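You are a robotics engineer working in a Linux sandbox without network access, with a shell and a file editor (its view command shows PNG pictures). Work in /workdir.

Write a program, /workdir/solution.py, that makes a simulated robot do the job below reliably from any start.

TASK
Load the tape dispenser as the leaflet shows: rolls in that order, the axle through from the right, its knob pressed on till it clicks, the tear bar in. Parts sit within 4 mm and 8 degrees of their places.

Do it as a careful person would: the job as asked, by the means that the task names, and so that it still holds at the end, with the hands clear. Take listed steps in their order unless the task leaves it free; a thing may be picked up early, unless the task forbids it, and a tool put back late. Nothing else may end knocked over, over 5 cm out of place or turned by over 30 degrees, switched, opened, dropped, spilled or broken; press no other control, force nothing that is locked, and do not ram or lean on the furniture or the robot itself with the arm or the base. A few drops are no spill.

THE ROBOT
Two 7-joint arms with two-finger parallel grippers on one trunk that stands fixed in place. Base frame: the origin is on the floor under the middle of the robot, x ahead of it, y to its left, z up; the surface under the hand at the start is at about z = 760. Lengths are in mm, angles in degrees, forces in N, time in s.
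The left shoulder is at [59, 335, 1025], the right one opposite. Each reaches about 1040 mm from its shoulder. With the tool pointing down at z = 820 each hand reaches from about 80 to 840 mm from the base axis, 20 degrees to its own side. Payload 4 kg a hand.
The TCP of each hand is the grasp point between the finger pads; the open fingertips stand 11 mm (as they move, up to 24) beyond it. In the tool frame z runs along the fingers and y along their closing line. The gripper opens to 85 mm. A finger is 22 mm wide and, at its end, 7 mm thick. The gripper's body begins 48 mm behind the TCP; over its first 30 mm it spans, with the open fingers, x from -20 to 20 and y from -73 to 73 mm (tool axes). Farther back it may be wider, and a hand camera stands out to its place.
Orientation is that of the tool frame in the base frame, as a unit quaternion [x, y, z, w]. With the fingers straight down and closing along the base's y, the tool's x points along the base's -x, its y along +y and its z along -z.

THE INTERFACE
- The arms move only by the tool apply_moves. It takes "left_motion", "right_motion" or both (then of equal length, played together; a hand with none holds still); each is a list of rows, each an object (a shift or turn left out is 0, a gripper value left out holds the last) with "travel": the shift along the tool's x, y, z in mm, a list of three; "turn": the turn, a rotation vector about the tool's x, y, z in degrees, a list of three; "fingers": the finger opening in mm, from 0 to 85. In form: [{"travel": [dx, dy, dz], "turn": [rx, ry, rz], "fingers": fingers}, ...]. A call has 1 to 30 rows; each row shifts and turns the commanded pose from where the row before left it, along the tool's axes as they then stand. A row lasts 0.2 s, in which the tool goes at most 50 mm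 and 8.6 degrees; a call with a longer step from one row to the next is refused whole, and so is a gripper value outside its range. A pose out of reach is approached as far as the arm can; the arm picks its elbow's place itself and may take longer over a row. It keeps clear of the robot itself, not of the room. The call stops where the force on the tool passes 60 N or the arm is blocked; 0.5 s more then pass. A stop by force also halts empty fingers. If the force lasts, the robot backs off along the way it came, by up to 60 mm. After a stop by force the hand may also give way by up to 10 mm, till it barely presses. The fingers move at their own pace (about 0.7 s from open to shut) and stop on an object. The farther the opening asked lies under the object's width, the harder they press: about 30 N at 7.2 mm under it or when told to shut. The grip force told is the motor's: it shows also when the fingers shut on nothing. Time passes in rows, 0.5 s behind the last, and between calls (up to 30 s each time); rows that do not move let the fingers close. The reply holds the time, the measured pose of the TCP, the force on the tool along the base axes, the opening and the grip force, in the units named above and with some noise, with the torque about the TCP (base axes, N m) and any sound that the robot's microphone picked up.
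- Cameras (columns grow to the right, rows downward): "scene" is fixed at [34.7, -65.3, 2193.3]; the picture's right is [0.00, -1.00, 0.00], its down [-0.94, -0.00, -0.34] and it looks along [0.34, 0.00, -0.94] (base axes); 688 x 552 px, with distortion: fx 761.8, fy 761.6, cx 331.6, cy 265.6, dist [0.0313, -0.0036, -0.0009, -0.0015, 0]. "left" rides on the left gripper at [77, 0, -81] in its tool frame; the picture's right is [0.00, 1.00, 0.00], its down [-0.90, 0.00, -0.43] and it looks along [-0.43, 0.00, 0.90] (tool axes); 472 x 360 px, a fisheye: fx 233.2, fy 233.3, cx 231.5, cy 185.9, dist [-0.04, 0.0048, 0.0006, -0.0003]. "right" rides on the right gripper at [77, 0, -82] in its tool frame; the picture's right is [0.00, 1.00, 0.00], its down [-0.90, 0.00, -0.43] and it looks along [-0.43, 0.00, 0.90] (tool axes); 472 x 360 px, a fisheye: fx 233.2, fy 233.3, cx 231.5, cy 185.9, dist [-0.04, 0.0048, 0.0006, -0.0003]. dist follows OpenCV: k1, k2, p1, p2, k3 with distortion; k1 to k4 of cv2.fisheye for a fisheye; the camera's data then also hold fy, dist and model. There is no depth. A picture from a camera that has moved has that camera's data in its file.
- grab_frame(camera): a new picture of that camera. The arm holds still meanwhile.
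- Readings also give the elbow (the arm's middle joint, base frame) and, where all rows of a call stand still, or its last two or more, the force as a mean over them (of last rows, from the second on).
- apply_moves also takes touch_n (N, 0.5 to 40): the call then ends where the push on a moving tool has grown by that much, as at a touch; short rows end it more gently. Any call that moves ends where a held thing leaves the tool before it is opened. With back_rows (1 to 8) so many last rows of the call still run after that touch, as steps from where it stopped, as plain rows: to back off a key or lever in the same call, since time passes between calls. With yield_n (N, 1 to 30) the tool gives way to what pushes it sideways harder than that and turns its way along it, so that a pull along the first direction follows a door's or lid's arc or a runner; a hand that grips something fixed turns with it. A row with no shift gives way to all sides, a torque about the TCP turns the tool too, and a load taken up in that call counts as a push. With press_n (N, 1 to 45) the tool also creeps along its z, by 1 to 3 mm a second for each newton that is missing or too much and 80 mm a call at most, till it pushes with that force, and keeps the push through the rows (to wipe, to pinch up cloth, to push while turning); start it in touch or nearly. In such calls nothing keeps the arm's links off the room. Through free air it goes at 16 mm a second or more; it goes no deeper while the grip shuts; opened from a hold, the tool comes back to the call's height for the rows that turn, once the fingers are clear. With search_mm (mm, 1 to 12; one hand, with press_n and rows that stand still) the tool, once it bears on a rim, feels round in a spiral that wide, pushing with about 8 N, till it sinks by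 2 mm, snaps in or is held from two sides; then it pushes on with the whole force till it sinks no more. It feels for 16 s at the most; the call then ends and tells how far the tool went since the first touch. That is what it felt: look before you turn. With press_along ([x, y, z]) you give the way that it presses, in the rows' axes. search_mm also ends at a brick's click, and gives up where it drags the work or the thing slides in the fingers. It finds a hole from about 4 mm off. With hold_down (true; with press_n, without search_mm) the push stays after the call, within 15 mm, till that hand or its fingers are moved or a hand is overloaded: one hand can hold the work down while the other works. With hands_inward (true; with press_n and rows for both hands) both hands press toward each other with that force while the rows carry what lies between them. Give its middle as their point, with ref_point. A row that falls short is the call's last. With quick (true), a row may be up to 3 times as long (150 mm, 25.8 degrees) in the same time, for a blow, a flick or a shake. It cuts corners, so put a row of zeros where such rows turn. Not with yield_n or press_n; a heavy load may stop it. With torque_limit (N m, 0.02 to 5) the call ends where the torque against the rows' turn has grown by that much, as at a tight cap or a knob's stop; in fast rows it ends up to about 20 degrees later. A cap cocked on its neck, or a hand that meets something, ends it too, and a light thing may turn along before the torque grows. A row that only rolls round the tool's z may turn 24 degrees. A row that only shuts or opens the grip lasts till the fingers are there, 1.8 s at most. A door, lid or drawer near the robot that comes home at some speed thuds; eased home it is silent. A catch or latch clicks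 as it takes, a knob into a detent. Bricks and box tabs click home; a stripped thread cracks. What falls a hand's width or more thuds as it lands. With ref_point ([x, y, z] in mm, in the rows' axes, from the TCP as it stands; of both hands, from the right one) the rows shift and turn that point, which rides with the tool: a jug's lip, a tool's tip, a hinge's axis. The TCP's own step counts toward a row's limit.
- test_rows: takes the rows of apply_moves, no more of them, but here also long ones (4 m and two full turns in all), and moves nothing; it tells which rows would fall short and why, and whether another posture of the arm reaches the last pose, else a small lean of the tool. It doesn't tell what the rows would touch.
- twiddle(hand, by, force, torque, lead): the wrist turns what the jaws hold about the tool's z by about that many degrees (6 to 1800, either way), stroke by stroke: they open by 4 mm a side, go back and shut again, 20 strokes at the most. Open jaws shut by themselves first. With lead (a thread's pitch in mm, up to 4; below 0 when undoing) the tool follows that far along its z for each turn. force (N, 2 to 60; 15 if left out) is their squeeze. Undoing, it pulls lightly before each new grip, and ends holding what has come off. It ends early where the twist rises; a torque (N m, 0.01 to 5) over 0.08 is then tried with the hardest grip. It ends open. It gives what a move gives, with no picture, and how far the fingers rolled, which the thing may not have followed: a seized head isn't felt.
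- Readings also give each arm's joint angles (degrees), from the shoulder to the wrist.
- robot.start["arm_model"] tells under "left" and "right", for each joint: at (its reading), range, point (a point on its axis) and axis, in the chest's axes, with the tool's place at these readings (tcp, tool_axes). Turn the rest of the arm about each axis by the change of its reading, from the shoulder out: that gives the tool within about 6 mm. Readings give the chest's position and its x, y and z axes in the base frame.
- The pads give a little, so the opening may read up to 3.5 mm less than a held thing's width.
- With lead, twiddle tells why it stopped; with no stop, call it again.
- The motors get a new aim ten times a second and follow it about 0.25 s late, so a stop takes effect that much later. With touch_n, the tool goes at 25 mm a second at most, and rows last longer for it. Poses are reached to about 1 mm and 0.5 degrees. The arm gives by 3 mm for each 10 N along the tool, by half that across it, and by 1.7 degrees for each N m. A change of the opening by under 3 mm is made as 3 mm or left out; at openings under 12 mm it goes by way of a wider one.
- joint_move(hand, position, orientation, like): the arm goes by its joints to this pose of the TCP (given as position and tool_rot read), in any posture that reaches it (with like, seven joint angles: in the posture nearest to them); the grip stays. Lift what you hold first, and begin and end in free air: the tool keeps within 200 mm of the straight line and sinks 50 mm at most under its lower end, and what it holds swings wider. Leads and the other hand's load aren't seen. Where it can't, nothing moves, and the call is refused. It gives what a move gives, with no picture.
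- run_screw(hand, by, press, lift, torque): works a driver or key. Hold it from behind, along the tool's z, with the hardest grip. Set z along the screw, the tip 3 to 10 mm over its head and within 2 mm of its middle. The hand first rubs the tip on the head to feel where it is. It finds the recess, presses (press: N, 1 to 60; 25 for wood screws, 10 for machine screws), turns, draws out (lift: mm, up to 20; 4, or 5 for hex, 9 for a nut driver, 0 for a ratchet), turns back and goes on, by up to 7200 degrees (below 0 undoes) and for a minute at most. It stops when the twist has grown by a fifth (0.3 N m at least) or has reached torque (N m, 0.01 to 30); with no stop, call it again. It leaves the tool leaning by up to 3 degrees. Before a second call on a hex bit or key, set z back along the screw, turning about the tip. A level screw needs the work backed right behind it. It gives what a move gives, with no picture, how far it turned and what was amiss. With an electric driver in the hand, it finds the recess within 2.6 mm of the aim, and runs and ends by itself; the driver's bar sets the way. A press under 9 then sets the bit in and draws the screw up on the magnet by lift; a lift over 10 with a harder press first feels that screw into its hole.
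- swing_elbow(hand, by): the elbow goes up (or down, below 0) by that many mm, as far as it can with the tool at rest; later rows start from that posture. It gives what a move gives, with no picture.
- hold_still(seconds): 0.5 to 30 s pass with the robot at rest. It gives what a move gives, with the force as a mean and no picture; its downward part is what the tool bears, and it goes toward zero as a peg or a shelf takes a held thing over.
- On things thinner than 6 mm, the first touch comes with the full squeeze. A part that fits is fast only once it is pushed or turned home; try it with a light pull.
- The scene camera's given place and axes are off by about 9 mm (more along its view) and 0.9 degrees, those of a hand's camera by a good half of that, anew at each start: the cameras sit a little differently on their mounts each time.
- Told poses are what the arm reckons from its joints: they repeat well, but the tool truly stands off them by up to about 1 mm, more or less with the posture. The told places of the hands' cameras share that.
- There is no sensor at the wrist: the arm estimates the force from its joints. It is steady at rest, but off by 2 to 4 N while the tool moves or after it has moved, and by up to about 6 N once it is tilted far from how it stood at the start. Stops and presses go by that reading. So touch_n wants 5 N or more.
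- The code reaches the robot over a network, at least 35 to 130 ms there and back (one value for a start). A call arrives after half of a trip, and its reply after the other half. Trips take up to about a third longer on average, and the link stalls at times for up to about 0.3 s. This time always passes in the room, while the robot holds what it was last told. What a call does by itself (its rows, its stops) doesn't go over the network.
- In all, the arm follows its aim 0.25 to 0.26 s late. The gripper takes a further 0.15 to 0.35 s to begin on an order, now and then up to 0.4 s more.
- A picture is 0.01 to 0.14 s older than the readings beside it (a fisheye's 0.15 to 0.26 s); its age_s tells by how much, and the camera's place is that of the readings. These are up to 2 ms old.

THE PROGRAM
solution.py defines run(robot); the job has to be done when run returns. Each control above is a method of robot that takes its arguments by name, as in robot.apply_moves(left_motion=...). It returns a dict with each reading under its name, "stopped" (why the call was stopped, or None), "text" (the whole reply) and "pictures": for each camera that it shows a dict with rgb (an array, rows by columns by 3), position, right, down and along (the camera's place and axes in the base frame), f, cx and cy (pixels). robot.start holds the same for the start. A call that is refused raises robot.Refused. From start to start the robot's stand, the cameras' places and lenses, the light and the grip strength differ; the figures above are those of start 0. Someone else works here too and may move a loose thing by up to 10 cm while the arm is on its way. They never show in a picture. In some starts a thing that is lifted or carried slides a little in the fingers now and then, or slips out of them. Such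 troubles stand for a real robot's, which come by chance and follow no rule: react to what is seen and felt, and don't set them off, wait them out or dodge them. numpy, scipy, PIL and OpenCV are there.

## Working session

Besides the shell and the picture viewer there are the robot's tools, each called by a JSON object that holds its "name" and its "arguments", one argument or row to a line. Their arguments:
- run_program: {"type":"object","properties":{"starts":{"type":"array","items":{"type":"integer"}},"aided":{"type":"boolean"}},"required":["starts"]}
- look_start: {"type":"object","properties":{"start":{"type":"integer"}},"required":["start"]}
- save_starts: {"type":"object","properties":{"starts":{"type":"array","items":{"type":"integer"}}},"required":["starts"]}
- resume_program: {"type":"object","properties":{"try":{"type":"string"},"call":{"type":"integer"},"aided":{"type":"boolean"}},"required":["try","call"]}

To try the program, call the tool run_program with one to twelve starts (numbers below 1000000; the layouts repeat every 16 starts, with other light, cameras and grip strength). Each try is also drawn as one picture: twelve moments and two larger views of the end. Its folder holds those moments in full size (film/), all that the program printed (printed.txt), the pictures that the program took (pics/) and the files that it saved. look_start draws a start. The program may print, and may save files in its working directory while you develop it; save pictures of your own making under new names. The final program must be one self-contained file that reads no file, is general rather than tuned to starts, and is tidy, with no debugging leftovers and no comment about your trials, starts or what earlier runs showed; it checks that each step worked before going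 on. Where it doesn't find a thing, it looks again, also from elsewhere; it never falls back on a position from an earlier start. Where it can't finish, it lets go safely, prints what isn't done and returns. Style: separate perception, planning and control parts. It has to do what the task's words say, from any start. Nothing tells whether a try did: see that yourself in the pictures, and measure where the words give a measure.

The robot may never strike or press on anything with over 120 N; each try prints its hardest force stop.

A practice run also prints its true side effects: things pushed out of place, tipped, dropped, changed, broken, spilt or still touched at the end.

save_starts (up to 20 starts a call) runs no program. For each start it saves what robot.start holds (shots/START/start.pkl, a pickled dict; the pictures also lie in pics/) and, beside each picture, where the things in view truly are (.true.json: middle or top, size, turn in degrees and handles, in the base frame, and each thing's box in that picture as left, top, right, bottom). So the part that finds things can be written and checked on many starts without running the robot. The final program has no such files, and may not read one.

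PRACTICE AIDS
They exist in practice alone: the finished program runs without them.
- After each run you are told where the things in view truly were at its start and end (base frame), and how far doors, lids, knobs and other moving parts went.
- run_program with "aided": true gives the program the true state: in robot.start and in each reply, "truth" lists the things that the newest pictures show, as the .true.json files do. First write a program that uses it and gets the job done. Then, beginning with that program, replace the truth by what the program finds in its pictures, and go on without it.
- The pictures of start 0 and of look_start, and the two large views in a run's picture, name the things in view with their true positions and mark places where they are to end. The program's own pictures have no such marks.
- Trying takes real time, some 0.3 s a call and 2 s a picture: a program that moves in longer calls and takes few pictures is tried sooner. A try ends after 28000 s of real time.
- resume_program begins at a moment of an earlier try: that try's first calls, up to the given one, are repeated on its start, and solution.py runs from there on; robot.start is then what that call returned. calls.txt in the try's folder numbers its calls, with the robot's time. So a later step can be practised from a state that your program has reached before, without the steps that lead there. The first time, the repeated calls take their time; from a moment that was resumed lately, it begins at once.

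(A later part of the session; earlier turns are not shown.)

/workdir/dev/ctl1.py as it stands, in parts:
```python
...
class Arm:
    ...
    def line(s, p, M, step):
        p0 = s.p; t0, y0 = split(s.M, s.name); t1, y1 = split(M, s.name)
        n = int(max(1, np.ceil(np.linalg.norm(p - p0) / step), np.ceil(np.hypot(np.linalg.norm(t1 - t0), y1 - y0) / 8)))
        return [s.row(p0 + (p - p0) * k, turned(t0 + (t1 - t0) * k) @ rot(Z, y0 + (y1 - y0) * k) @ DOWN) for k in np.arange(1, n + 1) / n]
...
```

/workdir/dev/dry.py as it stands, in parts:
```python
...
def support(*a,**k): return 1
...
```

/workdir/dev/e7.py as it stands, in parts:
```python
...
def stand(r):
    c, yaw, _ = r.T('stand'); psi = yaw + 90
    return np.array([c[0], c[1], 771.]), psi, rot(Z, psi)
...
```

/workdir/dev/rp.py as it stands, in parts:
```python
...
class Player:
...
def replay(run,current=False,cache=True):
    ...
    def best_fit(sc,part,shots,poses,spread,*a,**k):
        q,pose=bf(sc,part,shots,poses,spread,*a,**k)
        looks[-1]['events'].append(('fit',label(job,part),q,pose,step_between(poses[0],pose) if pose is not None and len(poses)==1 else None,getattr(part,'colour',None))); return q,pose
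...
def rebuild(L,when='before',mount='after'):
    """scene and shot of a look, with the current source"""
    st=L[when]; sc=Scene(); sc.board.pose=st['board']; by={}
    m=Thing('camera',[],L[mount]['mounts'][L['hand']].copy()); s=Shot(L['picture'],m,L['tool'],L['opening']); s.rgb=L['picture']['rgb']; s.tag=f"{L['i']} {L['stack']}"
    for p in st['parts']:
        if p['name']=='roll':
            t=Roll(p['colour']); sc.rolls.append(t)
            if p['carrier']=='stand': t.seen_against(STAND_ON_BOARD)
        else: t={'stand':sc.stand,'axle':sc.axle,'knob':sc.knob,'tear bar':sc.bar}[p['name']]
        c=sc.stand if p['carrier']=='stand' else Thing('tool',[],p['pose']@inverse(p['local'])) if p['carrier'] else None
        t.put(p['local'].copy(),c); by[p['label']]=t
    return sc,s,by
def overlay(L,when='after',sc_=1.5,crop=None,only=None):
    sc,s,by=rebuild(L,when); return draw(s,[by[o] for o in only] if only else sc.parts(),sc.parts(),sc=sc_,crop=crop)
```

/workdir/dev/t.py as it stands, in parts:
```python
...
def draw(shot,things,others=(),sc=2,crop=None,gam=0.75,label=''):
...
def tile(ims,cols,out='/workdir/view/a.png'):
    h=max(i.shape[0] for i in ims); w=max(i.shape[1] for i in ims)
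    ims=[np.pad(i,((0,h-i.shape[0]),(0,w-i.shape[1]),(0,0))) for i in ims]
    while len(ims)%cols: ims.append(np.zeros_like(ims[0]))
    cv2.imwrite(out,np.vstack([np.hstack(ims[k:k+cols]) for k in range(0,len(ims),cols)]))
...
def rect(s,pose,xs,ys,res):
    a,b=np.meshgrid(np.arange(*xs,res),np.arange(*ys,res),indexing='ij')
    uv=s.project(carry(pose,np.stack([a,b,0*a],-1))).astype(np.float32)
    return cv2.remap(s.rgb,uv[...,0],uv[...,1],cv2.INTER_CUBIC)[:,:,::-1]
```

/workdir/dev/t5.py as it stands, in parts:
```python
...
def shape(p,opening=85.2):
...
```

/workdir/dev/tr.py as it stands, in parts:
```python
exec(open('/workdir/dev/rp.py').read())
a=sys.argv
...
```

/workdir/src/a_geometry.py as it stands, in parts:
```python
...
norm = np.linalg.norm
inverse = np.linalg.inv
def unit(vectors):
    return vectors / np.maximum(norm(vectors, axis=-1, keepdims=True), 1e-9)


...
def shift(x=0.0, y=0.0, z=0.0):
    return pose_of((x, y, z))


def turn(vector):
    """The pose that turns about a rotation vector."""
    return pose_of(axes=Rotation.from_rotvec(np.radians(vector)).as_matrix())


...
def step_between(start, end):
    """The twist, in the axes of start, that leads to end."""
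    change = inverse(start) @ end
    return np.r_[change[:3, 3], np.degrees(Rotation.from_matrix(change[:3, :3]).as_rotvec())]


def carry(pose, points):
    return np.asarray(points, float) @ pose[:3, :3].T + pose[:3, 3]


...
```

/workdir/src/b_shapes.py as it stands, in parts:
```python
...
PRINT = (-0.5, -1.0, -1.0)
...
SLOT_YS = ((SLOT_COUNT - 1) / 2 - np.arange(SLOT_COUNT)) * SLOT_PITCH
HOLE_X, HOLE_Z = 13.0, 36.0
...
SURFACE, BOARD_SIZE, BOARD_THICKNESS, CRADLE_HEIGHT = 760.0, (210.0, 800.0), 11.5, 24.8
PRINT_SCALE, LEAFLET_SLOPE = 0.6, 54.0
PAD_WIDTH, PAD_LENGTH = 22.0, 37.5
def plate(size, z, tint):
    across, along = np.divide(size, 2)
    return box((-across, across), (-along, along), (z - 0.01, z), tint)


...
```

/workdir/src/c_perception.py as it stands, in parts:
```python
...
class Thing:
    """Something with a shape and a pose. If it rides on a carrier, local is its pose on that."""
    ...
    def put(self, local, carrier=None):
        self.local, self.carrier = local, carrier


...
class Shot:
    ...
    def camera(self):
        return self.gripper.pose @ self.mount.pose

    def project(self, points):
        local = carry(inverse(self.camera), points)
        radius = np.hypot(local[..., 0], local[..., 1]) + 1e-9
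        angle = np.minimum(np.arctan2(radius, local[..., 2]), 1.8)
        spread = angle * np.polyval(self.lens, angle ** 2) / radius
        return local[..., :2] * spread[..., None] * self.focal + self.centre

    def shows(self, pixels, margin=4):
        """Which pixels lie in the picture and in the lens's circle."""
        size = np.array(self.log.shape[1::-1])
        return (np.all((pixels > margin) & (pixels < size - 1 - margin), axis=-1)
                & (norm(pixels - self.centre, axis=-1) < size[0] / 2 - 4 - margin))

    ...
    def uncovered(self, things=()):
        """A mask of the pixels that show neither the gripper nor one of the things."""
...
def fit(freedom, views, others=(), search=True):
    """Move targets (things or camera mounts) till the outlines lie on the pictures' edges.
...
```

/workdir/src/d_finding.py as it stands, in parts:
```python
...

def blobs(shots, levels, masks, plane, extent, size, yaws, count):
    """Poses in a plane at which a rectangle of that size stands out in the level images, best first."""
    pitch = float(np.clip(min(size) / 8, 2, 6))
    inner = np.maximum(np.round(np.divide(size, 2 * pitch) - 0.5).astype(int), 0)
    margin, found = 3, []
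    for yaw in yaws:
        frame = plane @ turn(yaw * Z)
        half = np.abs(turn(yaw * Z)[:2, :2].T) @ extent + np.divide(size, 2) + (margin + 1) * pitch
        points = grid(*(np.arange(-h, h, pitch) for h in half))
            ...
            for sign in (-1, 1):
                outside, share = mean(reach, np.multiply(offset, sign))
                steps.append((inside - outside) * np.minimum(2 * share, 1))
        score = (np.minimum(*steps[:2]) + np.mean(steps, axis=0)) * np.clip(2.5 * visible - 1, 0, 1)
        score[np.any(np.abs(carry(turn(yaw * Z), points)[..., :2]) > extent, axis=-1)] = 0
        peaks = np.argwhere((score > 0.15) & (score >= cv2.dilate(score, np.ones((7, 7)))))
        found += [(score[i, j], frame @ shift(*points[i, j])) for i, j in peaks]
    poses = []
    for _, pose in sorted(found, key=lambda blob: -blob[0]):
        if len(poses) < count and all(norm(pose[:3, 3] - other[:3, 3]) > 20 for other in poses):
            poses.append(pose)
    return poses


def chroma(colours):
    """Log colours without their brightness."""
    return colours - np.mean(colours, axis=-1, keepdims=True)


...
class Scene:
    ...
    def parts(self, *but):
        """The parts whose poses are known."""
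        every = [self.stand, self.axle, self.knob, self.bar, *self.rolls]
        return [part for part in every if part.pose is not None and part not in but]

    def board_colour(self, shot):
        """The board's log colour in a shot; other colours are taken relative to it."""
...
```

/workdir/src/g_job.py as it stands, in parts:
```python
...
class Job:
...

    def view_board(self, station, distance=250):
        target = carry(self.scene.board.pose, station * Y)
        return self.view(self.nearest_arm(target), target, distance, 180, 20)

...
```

View /workdir/view/a.png

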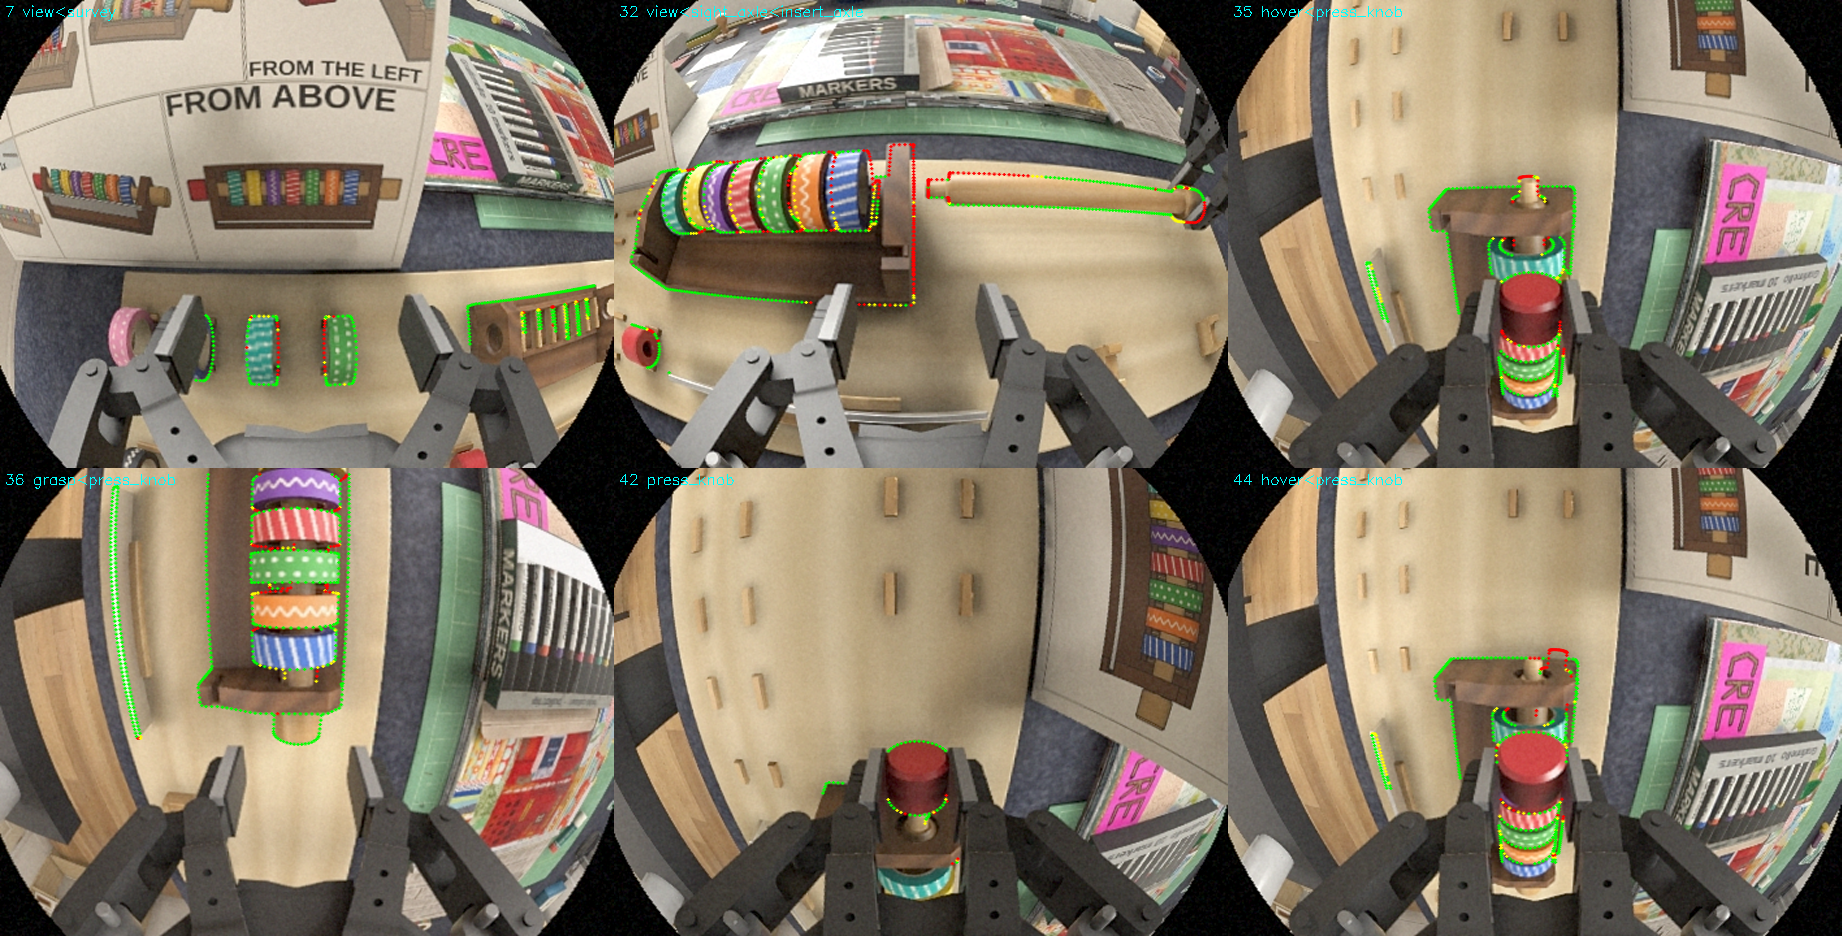

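```bash
cd /workdir && cat > dev/t14.py <<'E'
exec(open('/workdir/dev/rp.py').read())
ims=[]
for k in (1,2,4,9,10,14):
    Ls=replay(f'012_start{k}'); L=Ls[6]
    print(k,[(round(e[2],2),np.round(e[3][:2,3]-L['before']['board'][:2,3]).astype(int).tolist()) for e in L['events'] if e[0]=='fit' and e[1]=='cand' and e[3] is not None])
    if k in (2,4,9):
        ims.append(overlay(L,sc_=1.4)[:400])
        L=Ls[7]; sc,s,by=rebuild(L,'after'); e=[e for e in L['events'] if e[1]=='panel'][0]
        fp=np.multiply(sc.stand.footprint,PRINT_SCALE); ims.append(draw(s,[Thing('p',[plate(fp,0,PRINT)],e[3])],sc=4,crop=(660,400)))
tile(ims,2)
E
python3 dev/t14.py
```

```text
1 [(np.float64(0.73), [-63, 224]), (np.float64(0.74), [-62, 177]), (np.float64(0.76), [-63, 320]), (np.float64(0.75), [-62, 272]), (np.float64(0.65), [47, 272]), (np.float64(0.68), [47, 225]), (np.float64(0.77), [46, 320]), (np.float64(0.87), [-63, 368]), (np.float64(0.42), [46, 351]), (np.float64(0.23), [-34, 356]), (np.float64(0.24), [-58, -29]), (np.float64(0.22), [-61, 33]), (np.float64(0.26), [-60, 24]), (np.float64(0.22), [-36, 180])]
2 [(np.float64(0.74), [47, 320]), (np.float64(0.76), [-61, 225]), (np.float64(0.74), [-61, 177]), (np.float64(0.65), [48, 273]), (np.float64(0.84), [-62, 320]), (np.float64(0.68), [48, 225]), (np.float64(0.76), [-61, 273]), (np.float64(0.44), [39, 353]), (np.float64(0.85), [-61, 368]), (np.float64(0.32), [78, 295]), (np.float64(0.25), [-27, 183]), (np.float64(0.3), [-19, -77]), (np.float64(0.33), [-16, 103]), (np.float64(0.15), [-26, 348])]
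4 [(np.float64(0.76), [-60, 179]), (np.float64(0.75), [-60, 227]), (np.float64(0.85), [49, 227]), (np.float64(0.66), [49, 275]), (np.float64(0.78), [49, 322]), (np.float64(0.77), [-60, 322]), (np.float64(0.75), [-60, 275]), (np.float64(0.86), [-60, 371]), (np.float64(0.38), [55, 371]), (np.float64(0.17), [-79, -99]), (np.float64(0.31), [-61, -51]), (np.float64(0.25), [-48, 33]), (np.float64(0.23), [-56, -25])]
9 [(np.float64(0.78), [-63, 179]), (np.float64(0.74), [-63, 226]), (np.float64(0.75), [-63, 274]), (np.float64(0.78), [-63, 321]), (np.float64(0.73), [46, 321]), (np.float64(0.61), [46, 274]), (np.float64(0.74), [46, 227]), (np.float64(0.84), [-63, 369]), (np.float64(0.57), [37, 354]), (np.float64(0.29), [-69, 24]), (np.float64(0.28), [-66, -39]), (np.float64(0.21), [-62, -63]), (np.float64(0.3), [85, 296]), (np.float64(0.17), [-25, 368])]
10 [(np.float64(0.7), [-60, 178]), (np.float64(0.75), [-61, 226]), (np.float64(0.64), [49, 274]), (np.float64(0.76), [48, 321]), (np.float64(0.78), [-61, 321]), (np.float64(0.74), [-61, 274]), (np.float64(0.73), [49, 226]), (np.float64(0.38), [47, 352]), (np.float64(0.84), [-61, 369]), (np.float64(0.22), [-28, 368]), (np.float64(0.17), [-28, 183]), (np.float64(0.28), [-69, 59])]
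14 [(np.float64(0.75), [-61, 179]), (np.float64(0.75), [-61, 226]), (np.float64(0.72), [49, 274]), (np.float64(0.7), [48, 321]), (np.float64(0.81), [-61, 274]), (np.float64(0.72), [49, 226]), (np.float64(0.85), [-61, 322]), (np.float64(0.4), [48, 355]), (np.float64(0.84), [-61, 370]), (np.float64(0.32), [-68, 24]), (np.float64(0.28), [-64, 23]), (np.float64(0.23), [-58, -27]), (np.float64(0.32), [-94, 380]), (np.float64(0.23), [-63, -65])]
```

View /workdir/view/a.png

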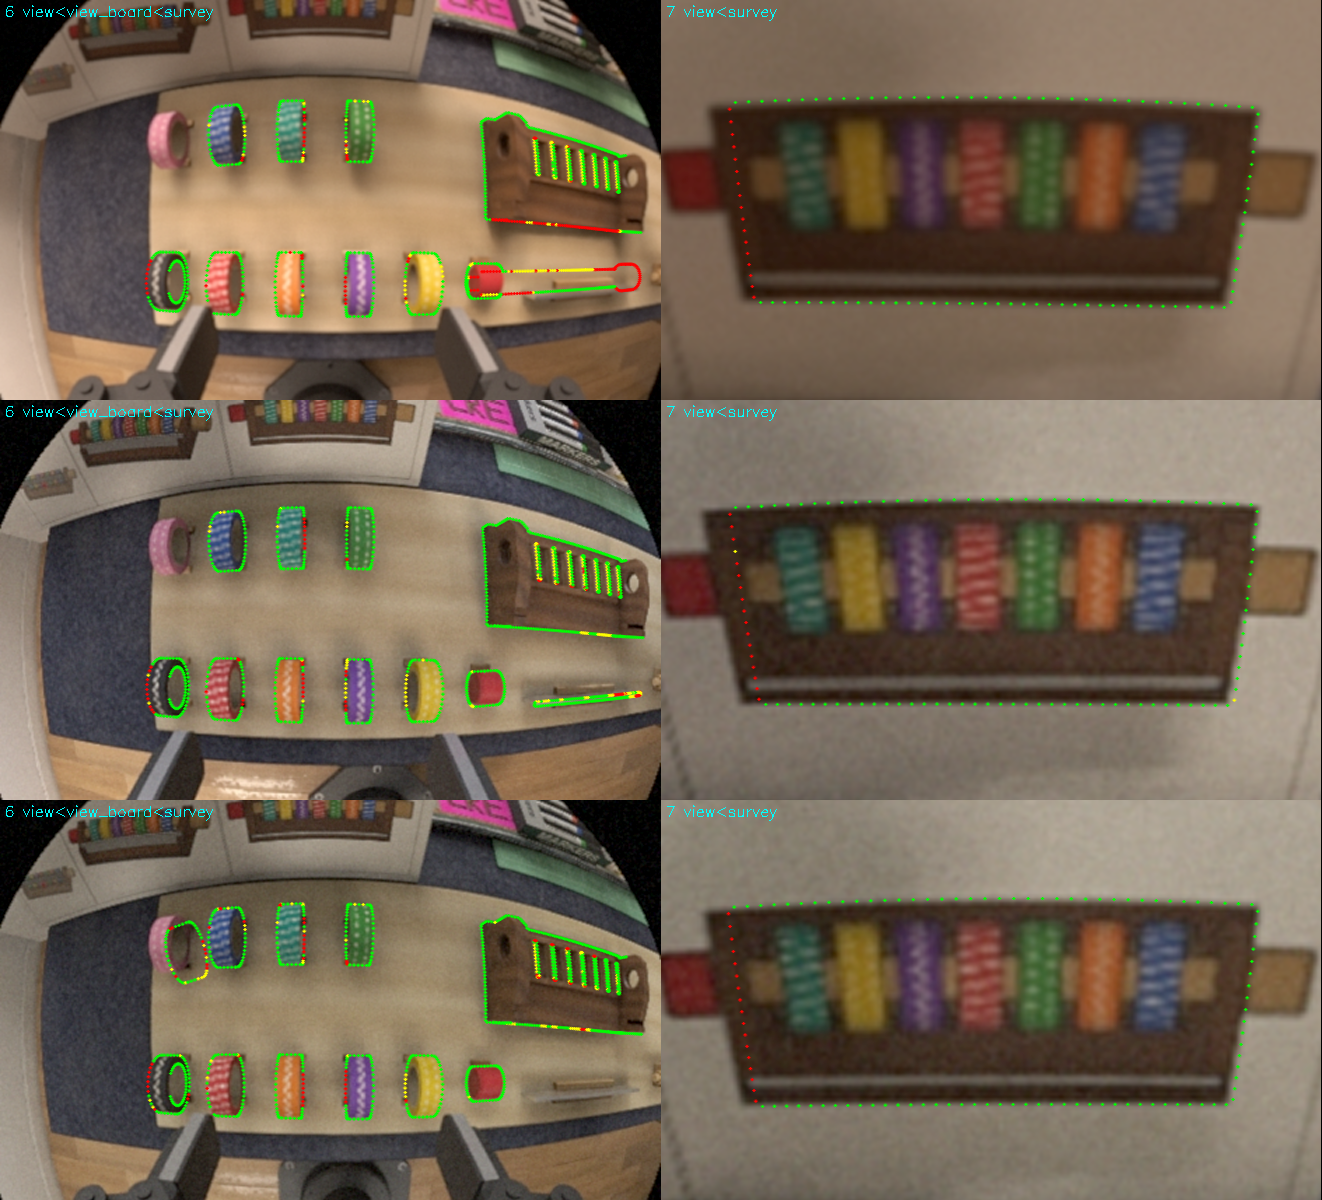

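```bash
cd /workdir && cat > dev/t15.py <<'E'
exec(open('/workdir/dev/rp.py').read())
ims=[]
for k in (1,2,4,9,10,14):
    Ls=replay(f'012_start{k}'); L=Ls[7]; sc,s,by=rebuild(L,'after'); e=[e for e in L['events'] if e[1]=='panel'][0]
    slope = sc.board.pose @ shift(BOARD_SIZE[0] / 2 + 4, 0, -BOARD_THICKNESS) @ turn(-LEAFLET_SLOPE * Y)
    res=[]
    for ln in np.arange(114,123,1.):
        p=Thing('p',[plate((51,ln),0,PRINT)],e[3]@shift(y=2)); fit({p:(3,4,6,0,0,2)},[(p,s)]); res.append((support(p,s),ln,p.pose))
    q,ln,pose=max(res,key=lambda r:r[0]); print(k,round(q,2),ln,step_between(slope,pose))
    im=rect(s,pose@turn(180*Z),(-35,35),(-75,75),0.125).copy()
    for y in SLOT_YS*ln/191: cv2.line(im,(int((75-y)*8),0),(int((75-y)*8),560),(255,255,0),1)
    for x in (HOLE_X-22.5,HOLE_X+22.5): cv2.line(im,(0,int((35-x*ln/191)*8)),(1200,int((35-x*ln/191)*8)),(255,255,0),1)
    if k in (1,9): ims.append(im)
tile(ims,1)
E
python3 dev/t15.py
```

```text
1 0.81 119.0 [ 61.78 253.86  -2.81   0.    -0.     0.14]
2 0.78 119.0 [ 62.11 253.64  -4.41  -0.    -0.    -0.04]
4 0.8 121.0 [ 59.36 259.38  -3.81  -0.    -0.     0.82]
9 0.79 120.0 [ 61.04 254.25  -3.67   0.     0.     0.1 ]
10 0.79 120.0 [ 63.26 255.39  -7.69   0.     0.     0.4 ]
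14 0.76 119.0 [ 63.92 254.68  -6.21   0.    -0.    -0.54]
```

View /workdir/view/a.png

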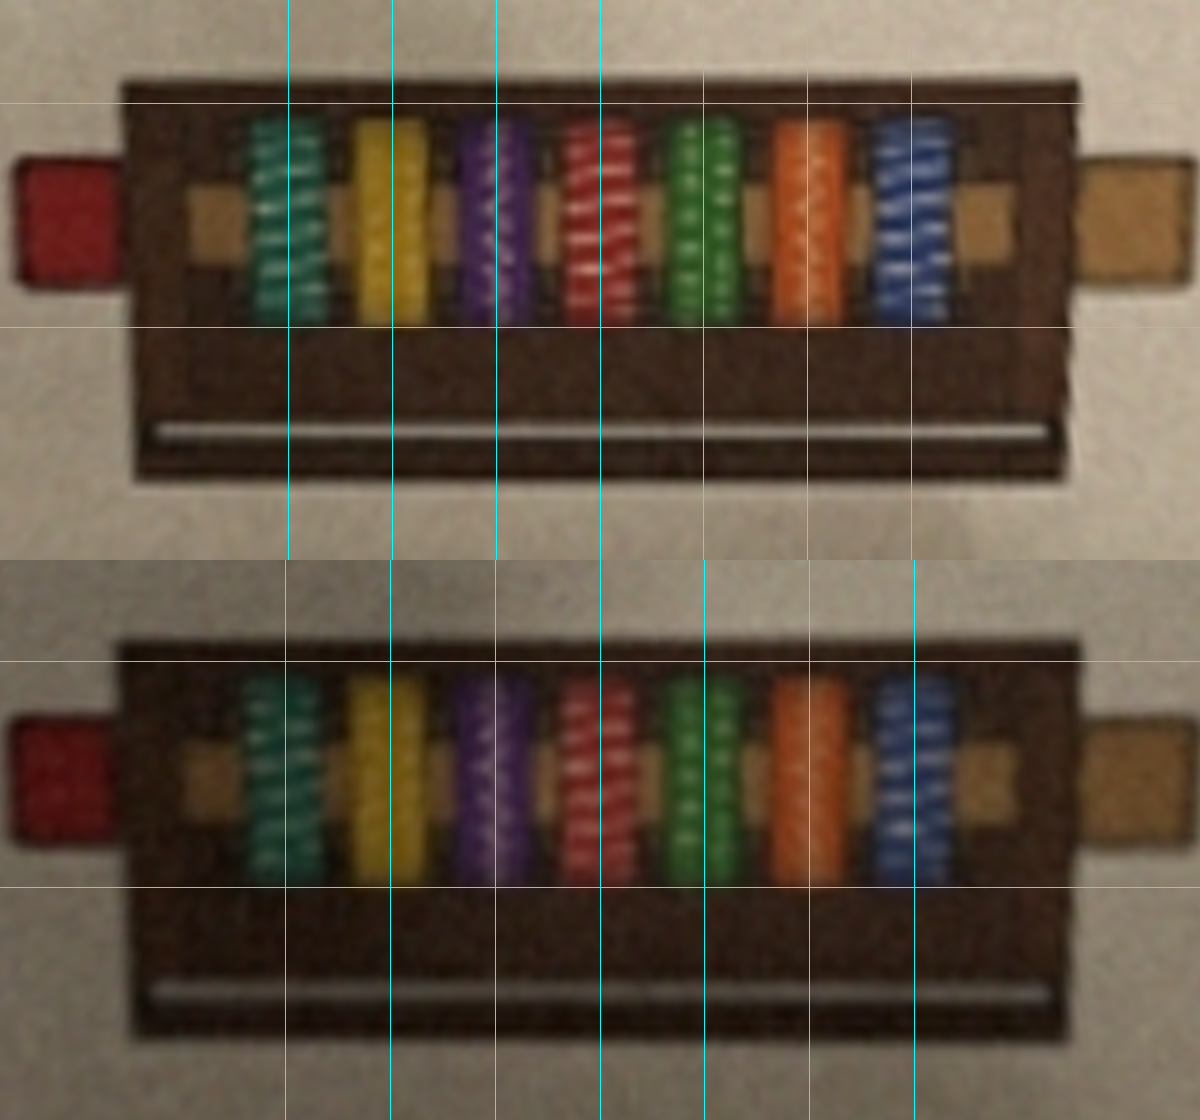

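```bash
cd /workdir && cat > dev/t15.py <<'E'
exec(open('/workdir/dev/rp.py').read())
for k in (1,2,4,9,10,14):
    Ls=replay(f'012_start{k}'); L=Ls[7]; sc,s,by=rebuild(L,'after'); e=[e for e in L['events'] if e[1]=='panel'][0]
    res=[]
    for sl in range(-14,1,1):
        p=Thing('p',[plate((51.4,114.6),0,PRINT)],e[3]@shift(y=2)@turn(sl*Y)); fit({p:(5,5,12,0,0,2)},[(p,s)]); fit({p:(3,3,6,0,3,2)},[(p,s)],search=False); res.append((support(p,s),sl,p.pose))
    q,sl,pose=max(res,key=lambda r:r[0]); print(k,round(q,2),sl,step_between(sc.board.pose,pose))
E
python3 dev/t15.py
```

```text
1 0.85 -7 [143.84 253.75  43.26  -0.07 -58.88   0.13]
2 0.82 -3 [145.14 253.52  42.8    0.01 -59.12  -0.04]
4 0.85 -7 [141.71 258.96  43.57  -0.34 -60.17   0.75]
9 0.84 -8 [143.14 254.2   43.84  -0.06 -59.8    0.11]
10 0.84 -4 [147.59 255.23  43.1   -0.17 -59.84   0.37]
14 0.81 -6 [147.46 254.64  43.37   0.2  -59.35  -0.48]
```

```bash
cd /workdir && python3 - <<'E'
p='src/b_shapes.py'; s=open(p).read()
s=s.replace("PRINT_SCALE, LEAFLET_SLOPE = 0.6, 54.0","PRINT_SCALE, LEAFLET_SLOPE = 0.6, 60.0")
open(p,'w').write(s)
p='src/d_finding.py'; s=open(p).read()
s=s.replace("BOARD_SIZE[0] / 2 + 4, 0, -BOARD_THICKNESS","BOARD_SIZE[0] / 2 + 8, 0, -BOARD_THICKNESS")
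open(p,'w').write(s)
E
cat > dev/t16.py <<'E'
exec(open('/workdir/dev/rp.py').read())
src=open('/workdir/src/d_finding.py').read(); i=src.index('def blobs'); j=src.index('def chroma')
exec(src[i:j].replace("for _, pose in sorted","for sc_, pose in sorted").replace("poses.append(pose)","poses.append(pose); SC.append(sc_)"))
TR={'axle':(-62,-362),'tear bar':(-75,-20),'knob':(-61,120)}
res={n:([],[]) for n in TR}
for k in (1,2,4,9,10,14):
    Ls=replay(f'012_start{k}'); seen=set()
    for L in Ls[:16]:
        if 'view_board' not in L['stack']: continue
        sc,s,by=rebuild(L,'before')
        for p in (sc.axle,sc.bar,sc.knob): p.put(None)
        for part in (sc.axle,sc.bar,sc.knob):
            SC=[]; lv=np.clip((s.log - sc.board_colour(s)) @ np.float32(part.shape[0].tint), -1, 3)
            P=blobs([s],[lv],[s.uncovered(sc.parts())],sc.board.pose@shift(z=part.height+part.middle[2]),np.divide(BOARD_SIZE,2)+10,part.footprint,range(-12,13,4),5)
            for score,pose in zip(SC,P):
                ln=part.footprint[1]; q,pose=sc.best_fit(part,[s],[pose@shift(*-part.middle)],(10, 8 + ln / 15, 0, 0, 0, 2 + 300 / ln))
                if pose is None: continue
                ends=carry(pose, part.middle + np.outer((-0.5, 0.5), (0, ln, 0))); c=unit(s.camera[:3,3]-ends)[:,2].min()*s.shows(s.project(ends)).all()
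                ok=norm((inverse(sc.board.pose)@pose)[:2,3]-TR[part.name])<6
                if c>0.6: res[part.name][int(ok)].append((score,q,c))
for n,(f,t) in res.items():
    print(n,'true',np.array(sorted(t,key=lambda r:r[1]))[:7].T,'false',np.array(sorted(f,key=lambda r:-r[1]))[:7].T,sep='\n')
E
python3 dev/t16.py
```

```text
axle
true
[[1.61 3.08 1.85 2.84 3.25 3.31 2.81]
 [0.44 0.44 0.44 0.48 0.49 0.54 0.55]
 [0.77 0.66 0.66 0.83 0.66 0.66 0.77]]
false
[[2.11 2.85 1.75 1.35 3.44 2.16 2.03]
 [0.54 0.48 0.41 0.4  0.4  0.4  0.4 ]
 [0.77 0.84 0.61 0.7  0.64 0.8  0.64]]
tear bar
true
[[2.23 2.18 2.4  2.87 2.54 2.32 3.15]
 [0.5  0.54 0.54 0.56 0.57 0.58 0.59]
 [0.68 0.67 0.67 0.88 0.68 0.68 0.88]]
false
[[1.7  3.01 2.13 1.95 2.03 2.12 1.88]
 [0.48 0.47 0.45 0.45 0.45 0.44 0.44]
 [0.81 0.89 0.73 0.89 0.89 0.82 0.65]]
knob
true
[[3.91 4.41 4.15 4.24 4.44 4.05 4.59]
 [0.64 0.69 0.71 0.71 0.73 0.73 0.74]
 [0.86 0.71 0.86 0.68 0.71 0.68 0.71]]
false
[[1.53 1.6  1.56 0.22 1.53 1.51 0.55]
 [0.41 0.36 0.36 0.36 0.33 0.32 0.32]
 [0.92 0.9  0.92 0.64 0.93 0.91 0.95]]
```

```bash
cd /workdir && cat >> dev/t16.py <<'E'
E
python3 - <<'E'
s=open('/workdir/dev/t16.py').read()
s=s.replace("if c>0.6: res[part.name][int(ok)].append((score,q,c))","if c>0.6: res[part.name][int(ok)].append((score,q,c)); V.append((part.name,ok,q,s,Thing('x',part.shape,pose)))").replace("res={n:","V=[]; res={n:")
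s+='''
ims=[]
for n,ok,sg in (('axle',False,-1),('axle',True,1),('tear bar',False,-1),('tear bar',True,1)):
    ims+=[draw(v[3],[v[4]],sc=2,crop=(560,260),label=f'{n} {ok} {v[2]:.2f}') for v in sorted([v for v in V if v[:2]==(n,ok)],key=lambda v:sg*v[2])[:3]]
tile(ims,3)
'''
open('/workdir/dev/t16.py','w').write(s)
E
python3 dev/t16.py >/dev/null
```

```text
(no output)
```

View /workdir/view/a.png

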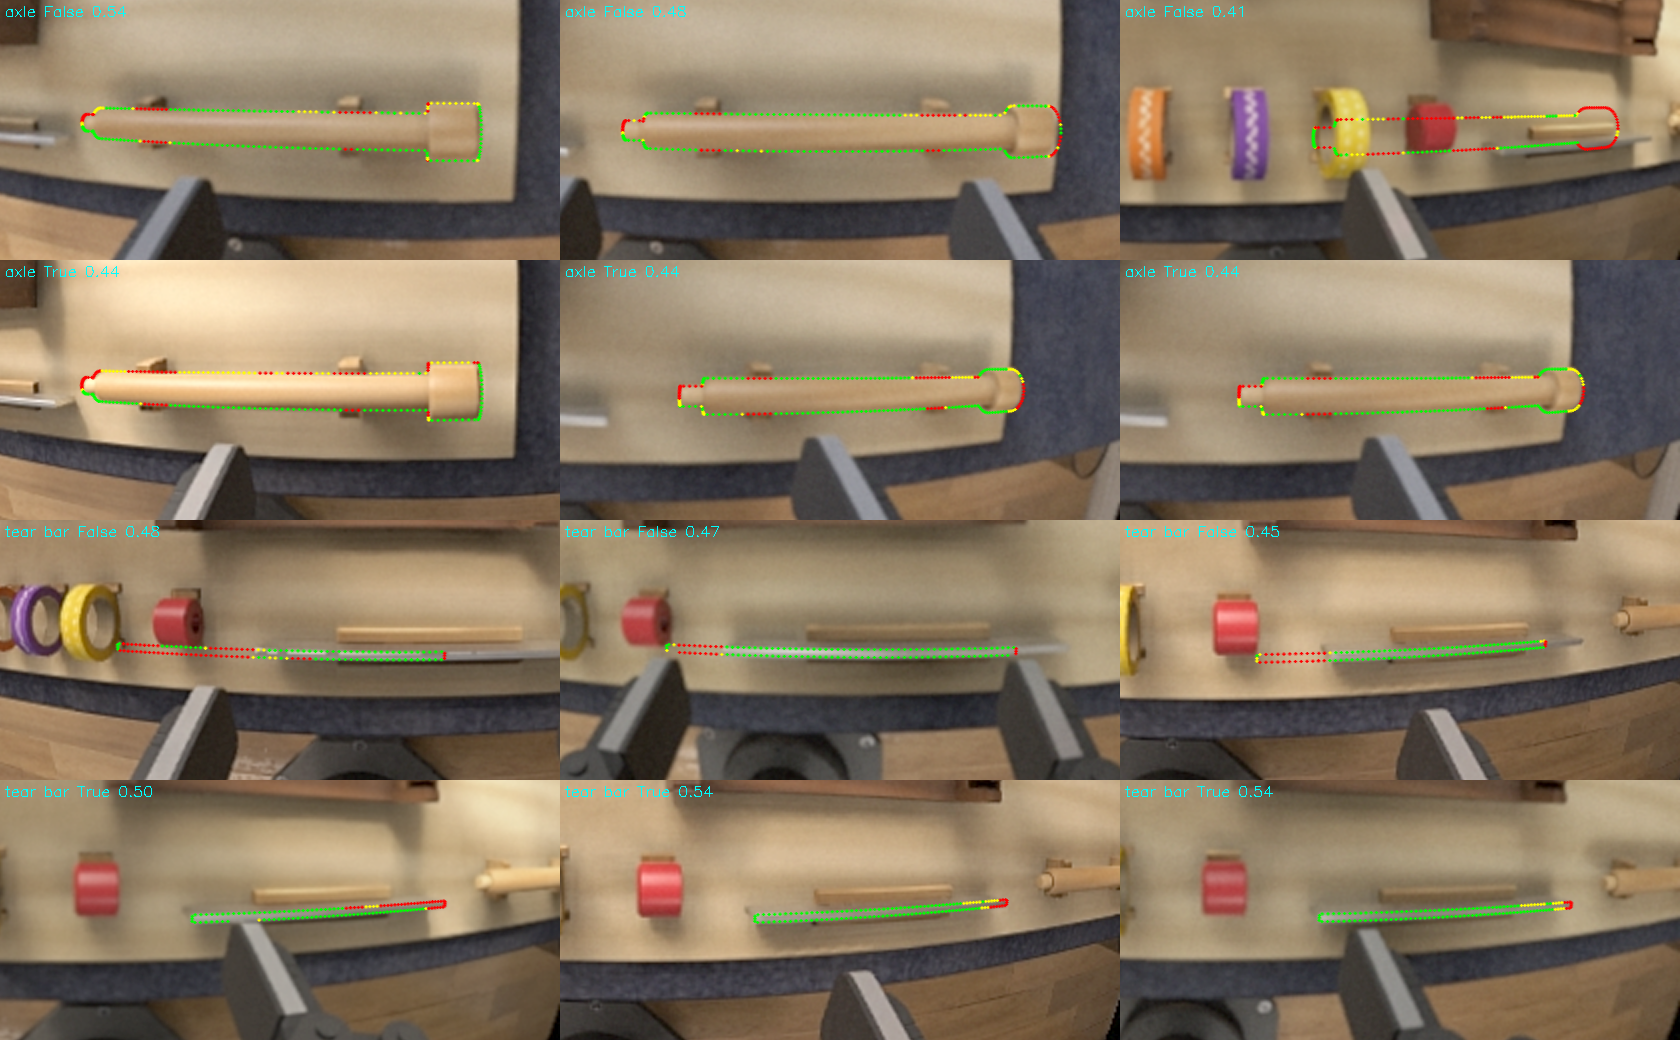

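```bash
cd /workdir && grep -A40 "grasp" /tmp/tr9.txt | grep -v "^--" | tail -9 | cut -c1-220; echo; grep -n "" /tmp/tr14.txt | tail -42 | cut -d: -f2- | grep -v "LR |.*stand.*roll\|grasp<fetch<LR" | cut -c1-420
```

```text
52 #139 239s r grasp<fetch<LR | roll6 0.87 [-0.1, -0.2, 1.2] | #141 8  r:d[-0.2, -0.8, -0.1] F[0, 0, 0]
53 #144 247s r hover<LR | roll6 0.70 [0.9, -0.8, 0.5] | stand 0.69 [-0.0, 0.3, 0.0] | #146 8  r:d[0.7, 0.7, 0.1] F[-1, 1, 1]
54 #148 251s r LR | stand 0.72 [-0.2, -0.6, -0.0] | roll6 0.72 [-0.5, 0.5, 0.2]
55 #150 254s r grasp<fetch<LR | roll2 0.82 [-1.2, -0.3, 0.7] | #152 8  r:d[0.2, -0.6, 0.2] F[-1, 0, 1]
56 #155 262s r hover<LR | roll2 0.00  | "roll 6: the roll is not seen in the fingers"
57 #157 264s r hover<LR | roll2 0.00  | "roll 6: the roll is not seen in the fingers"
58 #159 265s r hover<LR | roll2 0.00  | "roll 6: the roll is not seen in the fingers"
59 #161 266s r hover<LR | roll2 0.00  | "roll 6: the roll is not seen in the fingers"
60 #163 268s r hover<LR | roll2 0.00  | "roll 6: the roll is not seen in the fingers" | #165 6  r:d[0.1, -0.3, -0.5] F[-1, 1, 0] | "6, roll 7, the axle, the knob, the tear bar, the final check"

20 #50 102s l survey | panel 0.59 [825, 72, 808]
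21 #53 109s r view_board<survey | 
22 #55 112s r survey | panel 0.37 [881, -385, 867]
23 #57 114s r view_board<survey | 
24 #59 117s r survey | panel 0.80 [823, 90, 809]
25 #61 120s r view_board<survey | 
26 #63 123s r survey | panel 0.71 [824, 81, 809]
28 #70 134s r hover<LR | roll2 0.76 [1.3, -2.4, -0.5] | stand 0.81 [-0.7, 0.1, 0.4] | #72 8  r:d[0.4, 0.4, -0.0] F[0, 0, -1]
31 #81 148s r hover<LR | roll0 0.73 [1.7, -0.6, -0.7] | stand 0.79 [-0.1, -0.2, -0.1] | #83 8  r:d[-0.7, 0.3, -0.7] F[0, 1, 1]
34 #92 163s r hover<LR | roll1 0.73 [0.9, -1.1, -1.0] | stand 0.78 [-0.7, 1.2, -0.1] | #94 8  r:d[0.1, -0.8, 0.2] F[0, 2, 1]
37 #103 179s r hover<LR | roll6 0.00  | "roll 4: the roll is not seen in the fingers"
38 #105 180s r hover<LR | roll6 0.69 [0.7, -0.9, -0.3] | stand 0.76 [0.0, -0.5, -0.0] | #107 8  r:d[-0.6, -0.3, -0.3] F[0, 2, 1]
41 #116 195s r hover<LR | roll5 0.71 [0.9, -1.0, 0.1] | stand 0.76 [-0.3, 0.1, -0.0] | #118 8  r:d[-0.1, 0.4, -0.6] F[2, 0, 0]
44 #127 210s r hover<LR | roll4 0.65 [-0.5, -1.4, 0.2] | stand 0.75 [-0.2, 0.7, 0.1] | #129 8  r:d[-0.7, 0.2, -0.3] F[1, 2, 0]
47 #138 228s r hover<LR | roll3 0.77 [0.9, -1.1, -1.3] | stand 0.75 [0.2, -0.4, -0.0] | #140 8  r:d[0.6, 0.3, 0.3] F[0, 2, -1]
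49 #144 237s r grasp<fetch<insert_axle | axle 0.59 [1.9, 1.8, 0.6] | #146 8  r:d[-0.0, -0.1, -0.7] F[-1, 1, 0]
50 #149 245s r hover<insert_axle | axle 0.72 [-0.0, -3.0, -3.8, 2.2, -0.0, 0.4] | stand 0.76 [0.4, -0.9, -0.2]
51 #152 252s l sight_axle<insert_axle | axle 0.40 [-2.5] | #156 10  r:d[0.1, -68.2, 0.0] F[1, -1, -1] | #157 10  r:d[0.8, -2.5, -1.2] F[1, -4, -4]
52 #160 272s r insert_axle | stand 0.74 [-0.5, 4.0, -0.3] | axle 0.68 [2.0]
53 #163 278s l grasp<fetch<press_knob | knob 0.66 [-0.0, 0.6, -0.2] | #165 8  l:d[0.4, 0.4, 0.9] F[1, -1, 1]
54 #168 285s l hover<press_knob | knob 0.74 [-5.6, -6.6] | stand 0.87 [0.2, 0.2, -0.2]
55 #171 291s r grasp<press_knob | stand 0.72 [0.3, -0.3, 0.2] | axle 0.69 [0.1, -0.0, 0.3] | #173 8  r:d[0.0, -0.3, 0.2] F[0, 1, 0]
56 #176 297s l hover<press_knob | knob 0.74 [-0.8, -0.8] | stand 0.87 [-0.3, 0.2, -0.3]
57 #178 299s l press_knob | #180 12  l:d[2.3, 2.9, -0.2] F[-2, 11, 2] r:d[0.0, -2.9, 0.4] F[-1, -11, 0] | #181 20  l:d[1.1, -3.0, -0.9] F[-4, 19, 5] r:d[0.3, 3.0, 0.4] F[-1, -19, 0] | #182 26  l:d[1.2, -7.4, -1.1] F[-4, 23, 5] r:d[1.4, 3.0, 0.2] F[0, -24, -2] | #183 32  l:d[1.4, 0.0, -0.2] F[-9, 31, 6] r:d[0.8, 0.3, 0.0] F[1, -31, -2] | #184 38 stopped in row 5 (right hand): the arm was blocked; the comm l:d[2.1, -0.
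58 #190 321s l hover<press_knob | knob 0.14 [-5.3, 5.8] | "the knob: the knob is not seen in the fingers"
59 #192 322s l hover<press_knob | knob 0.05 [-4.6, 3.4] | "the knob: the knob is not seen in the fingers"
60 #194 324s l hover<press_knob | knob 0.06 [-5.8, 4.1] | "the knob: the knob is not seen in the fingers"
61 #196 325s l hover<press_knob | knob 0.06 [-3.9, 2.3] | "the knob: the knob is not seen in the fingers" | #198 6  l:d[-1.0, -0.7, -1.1] F[0, 0, 1] | "Not done: the knob, the tear bar, the final check"
```

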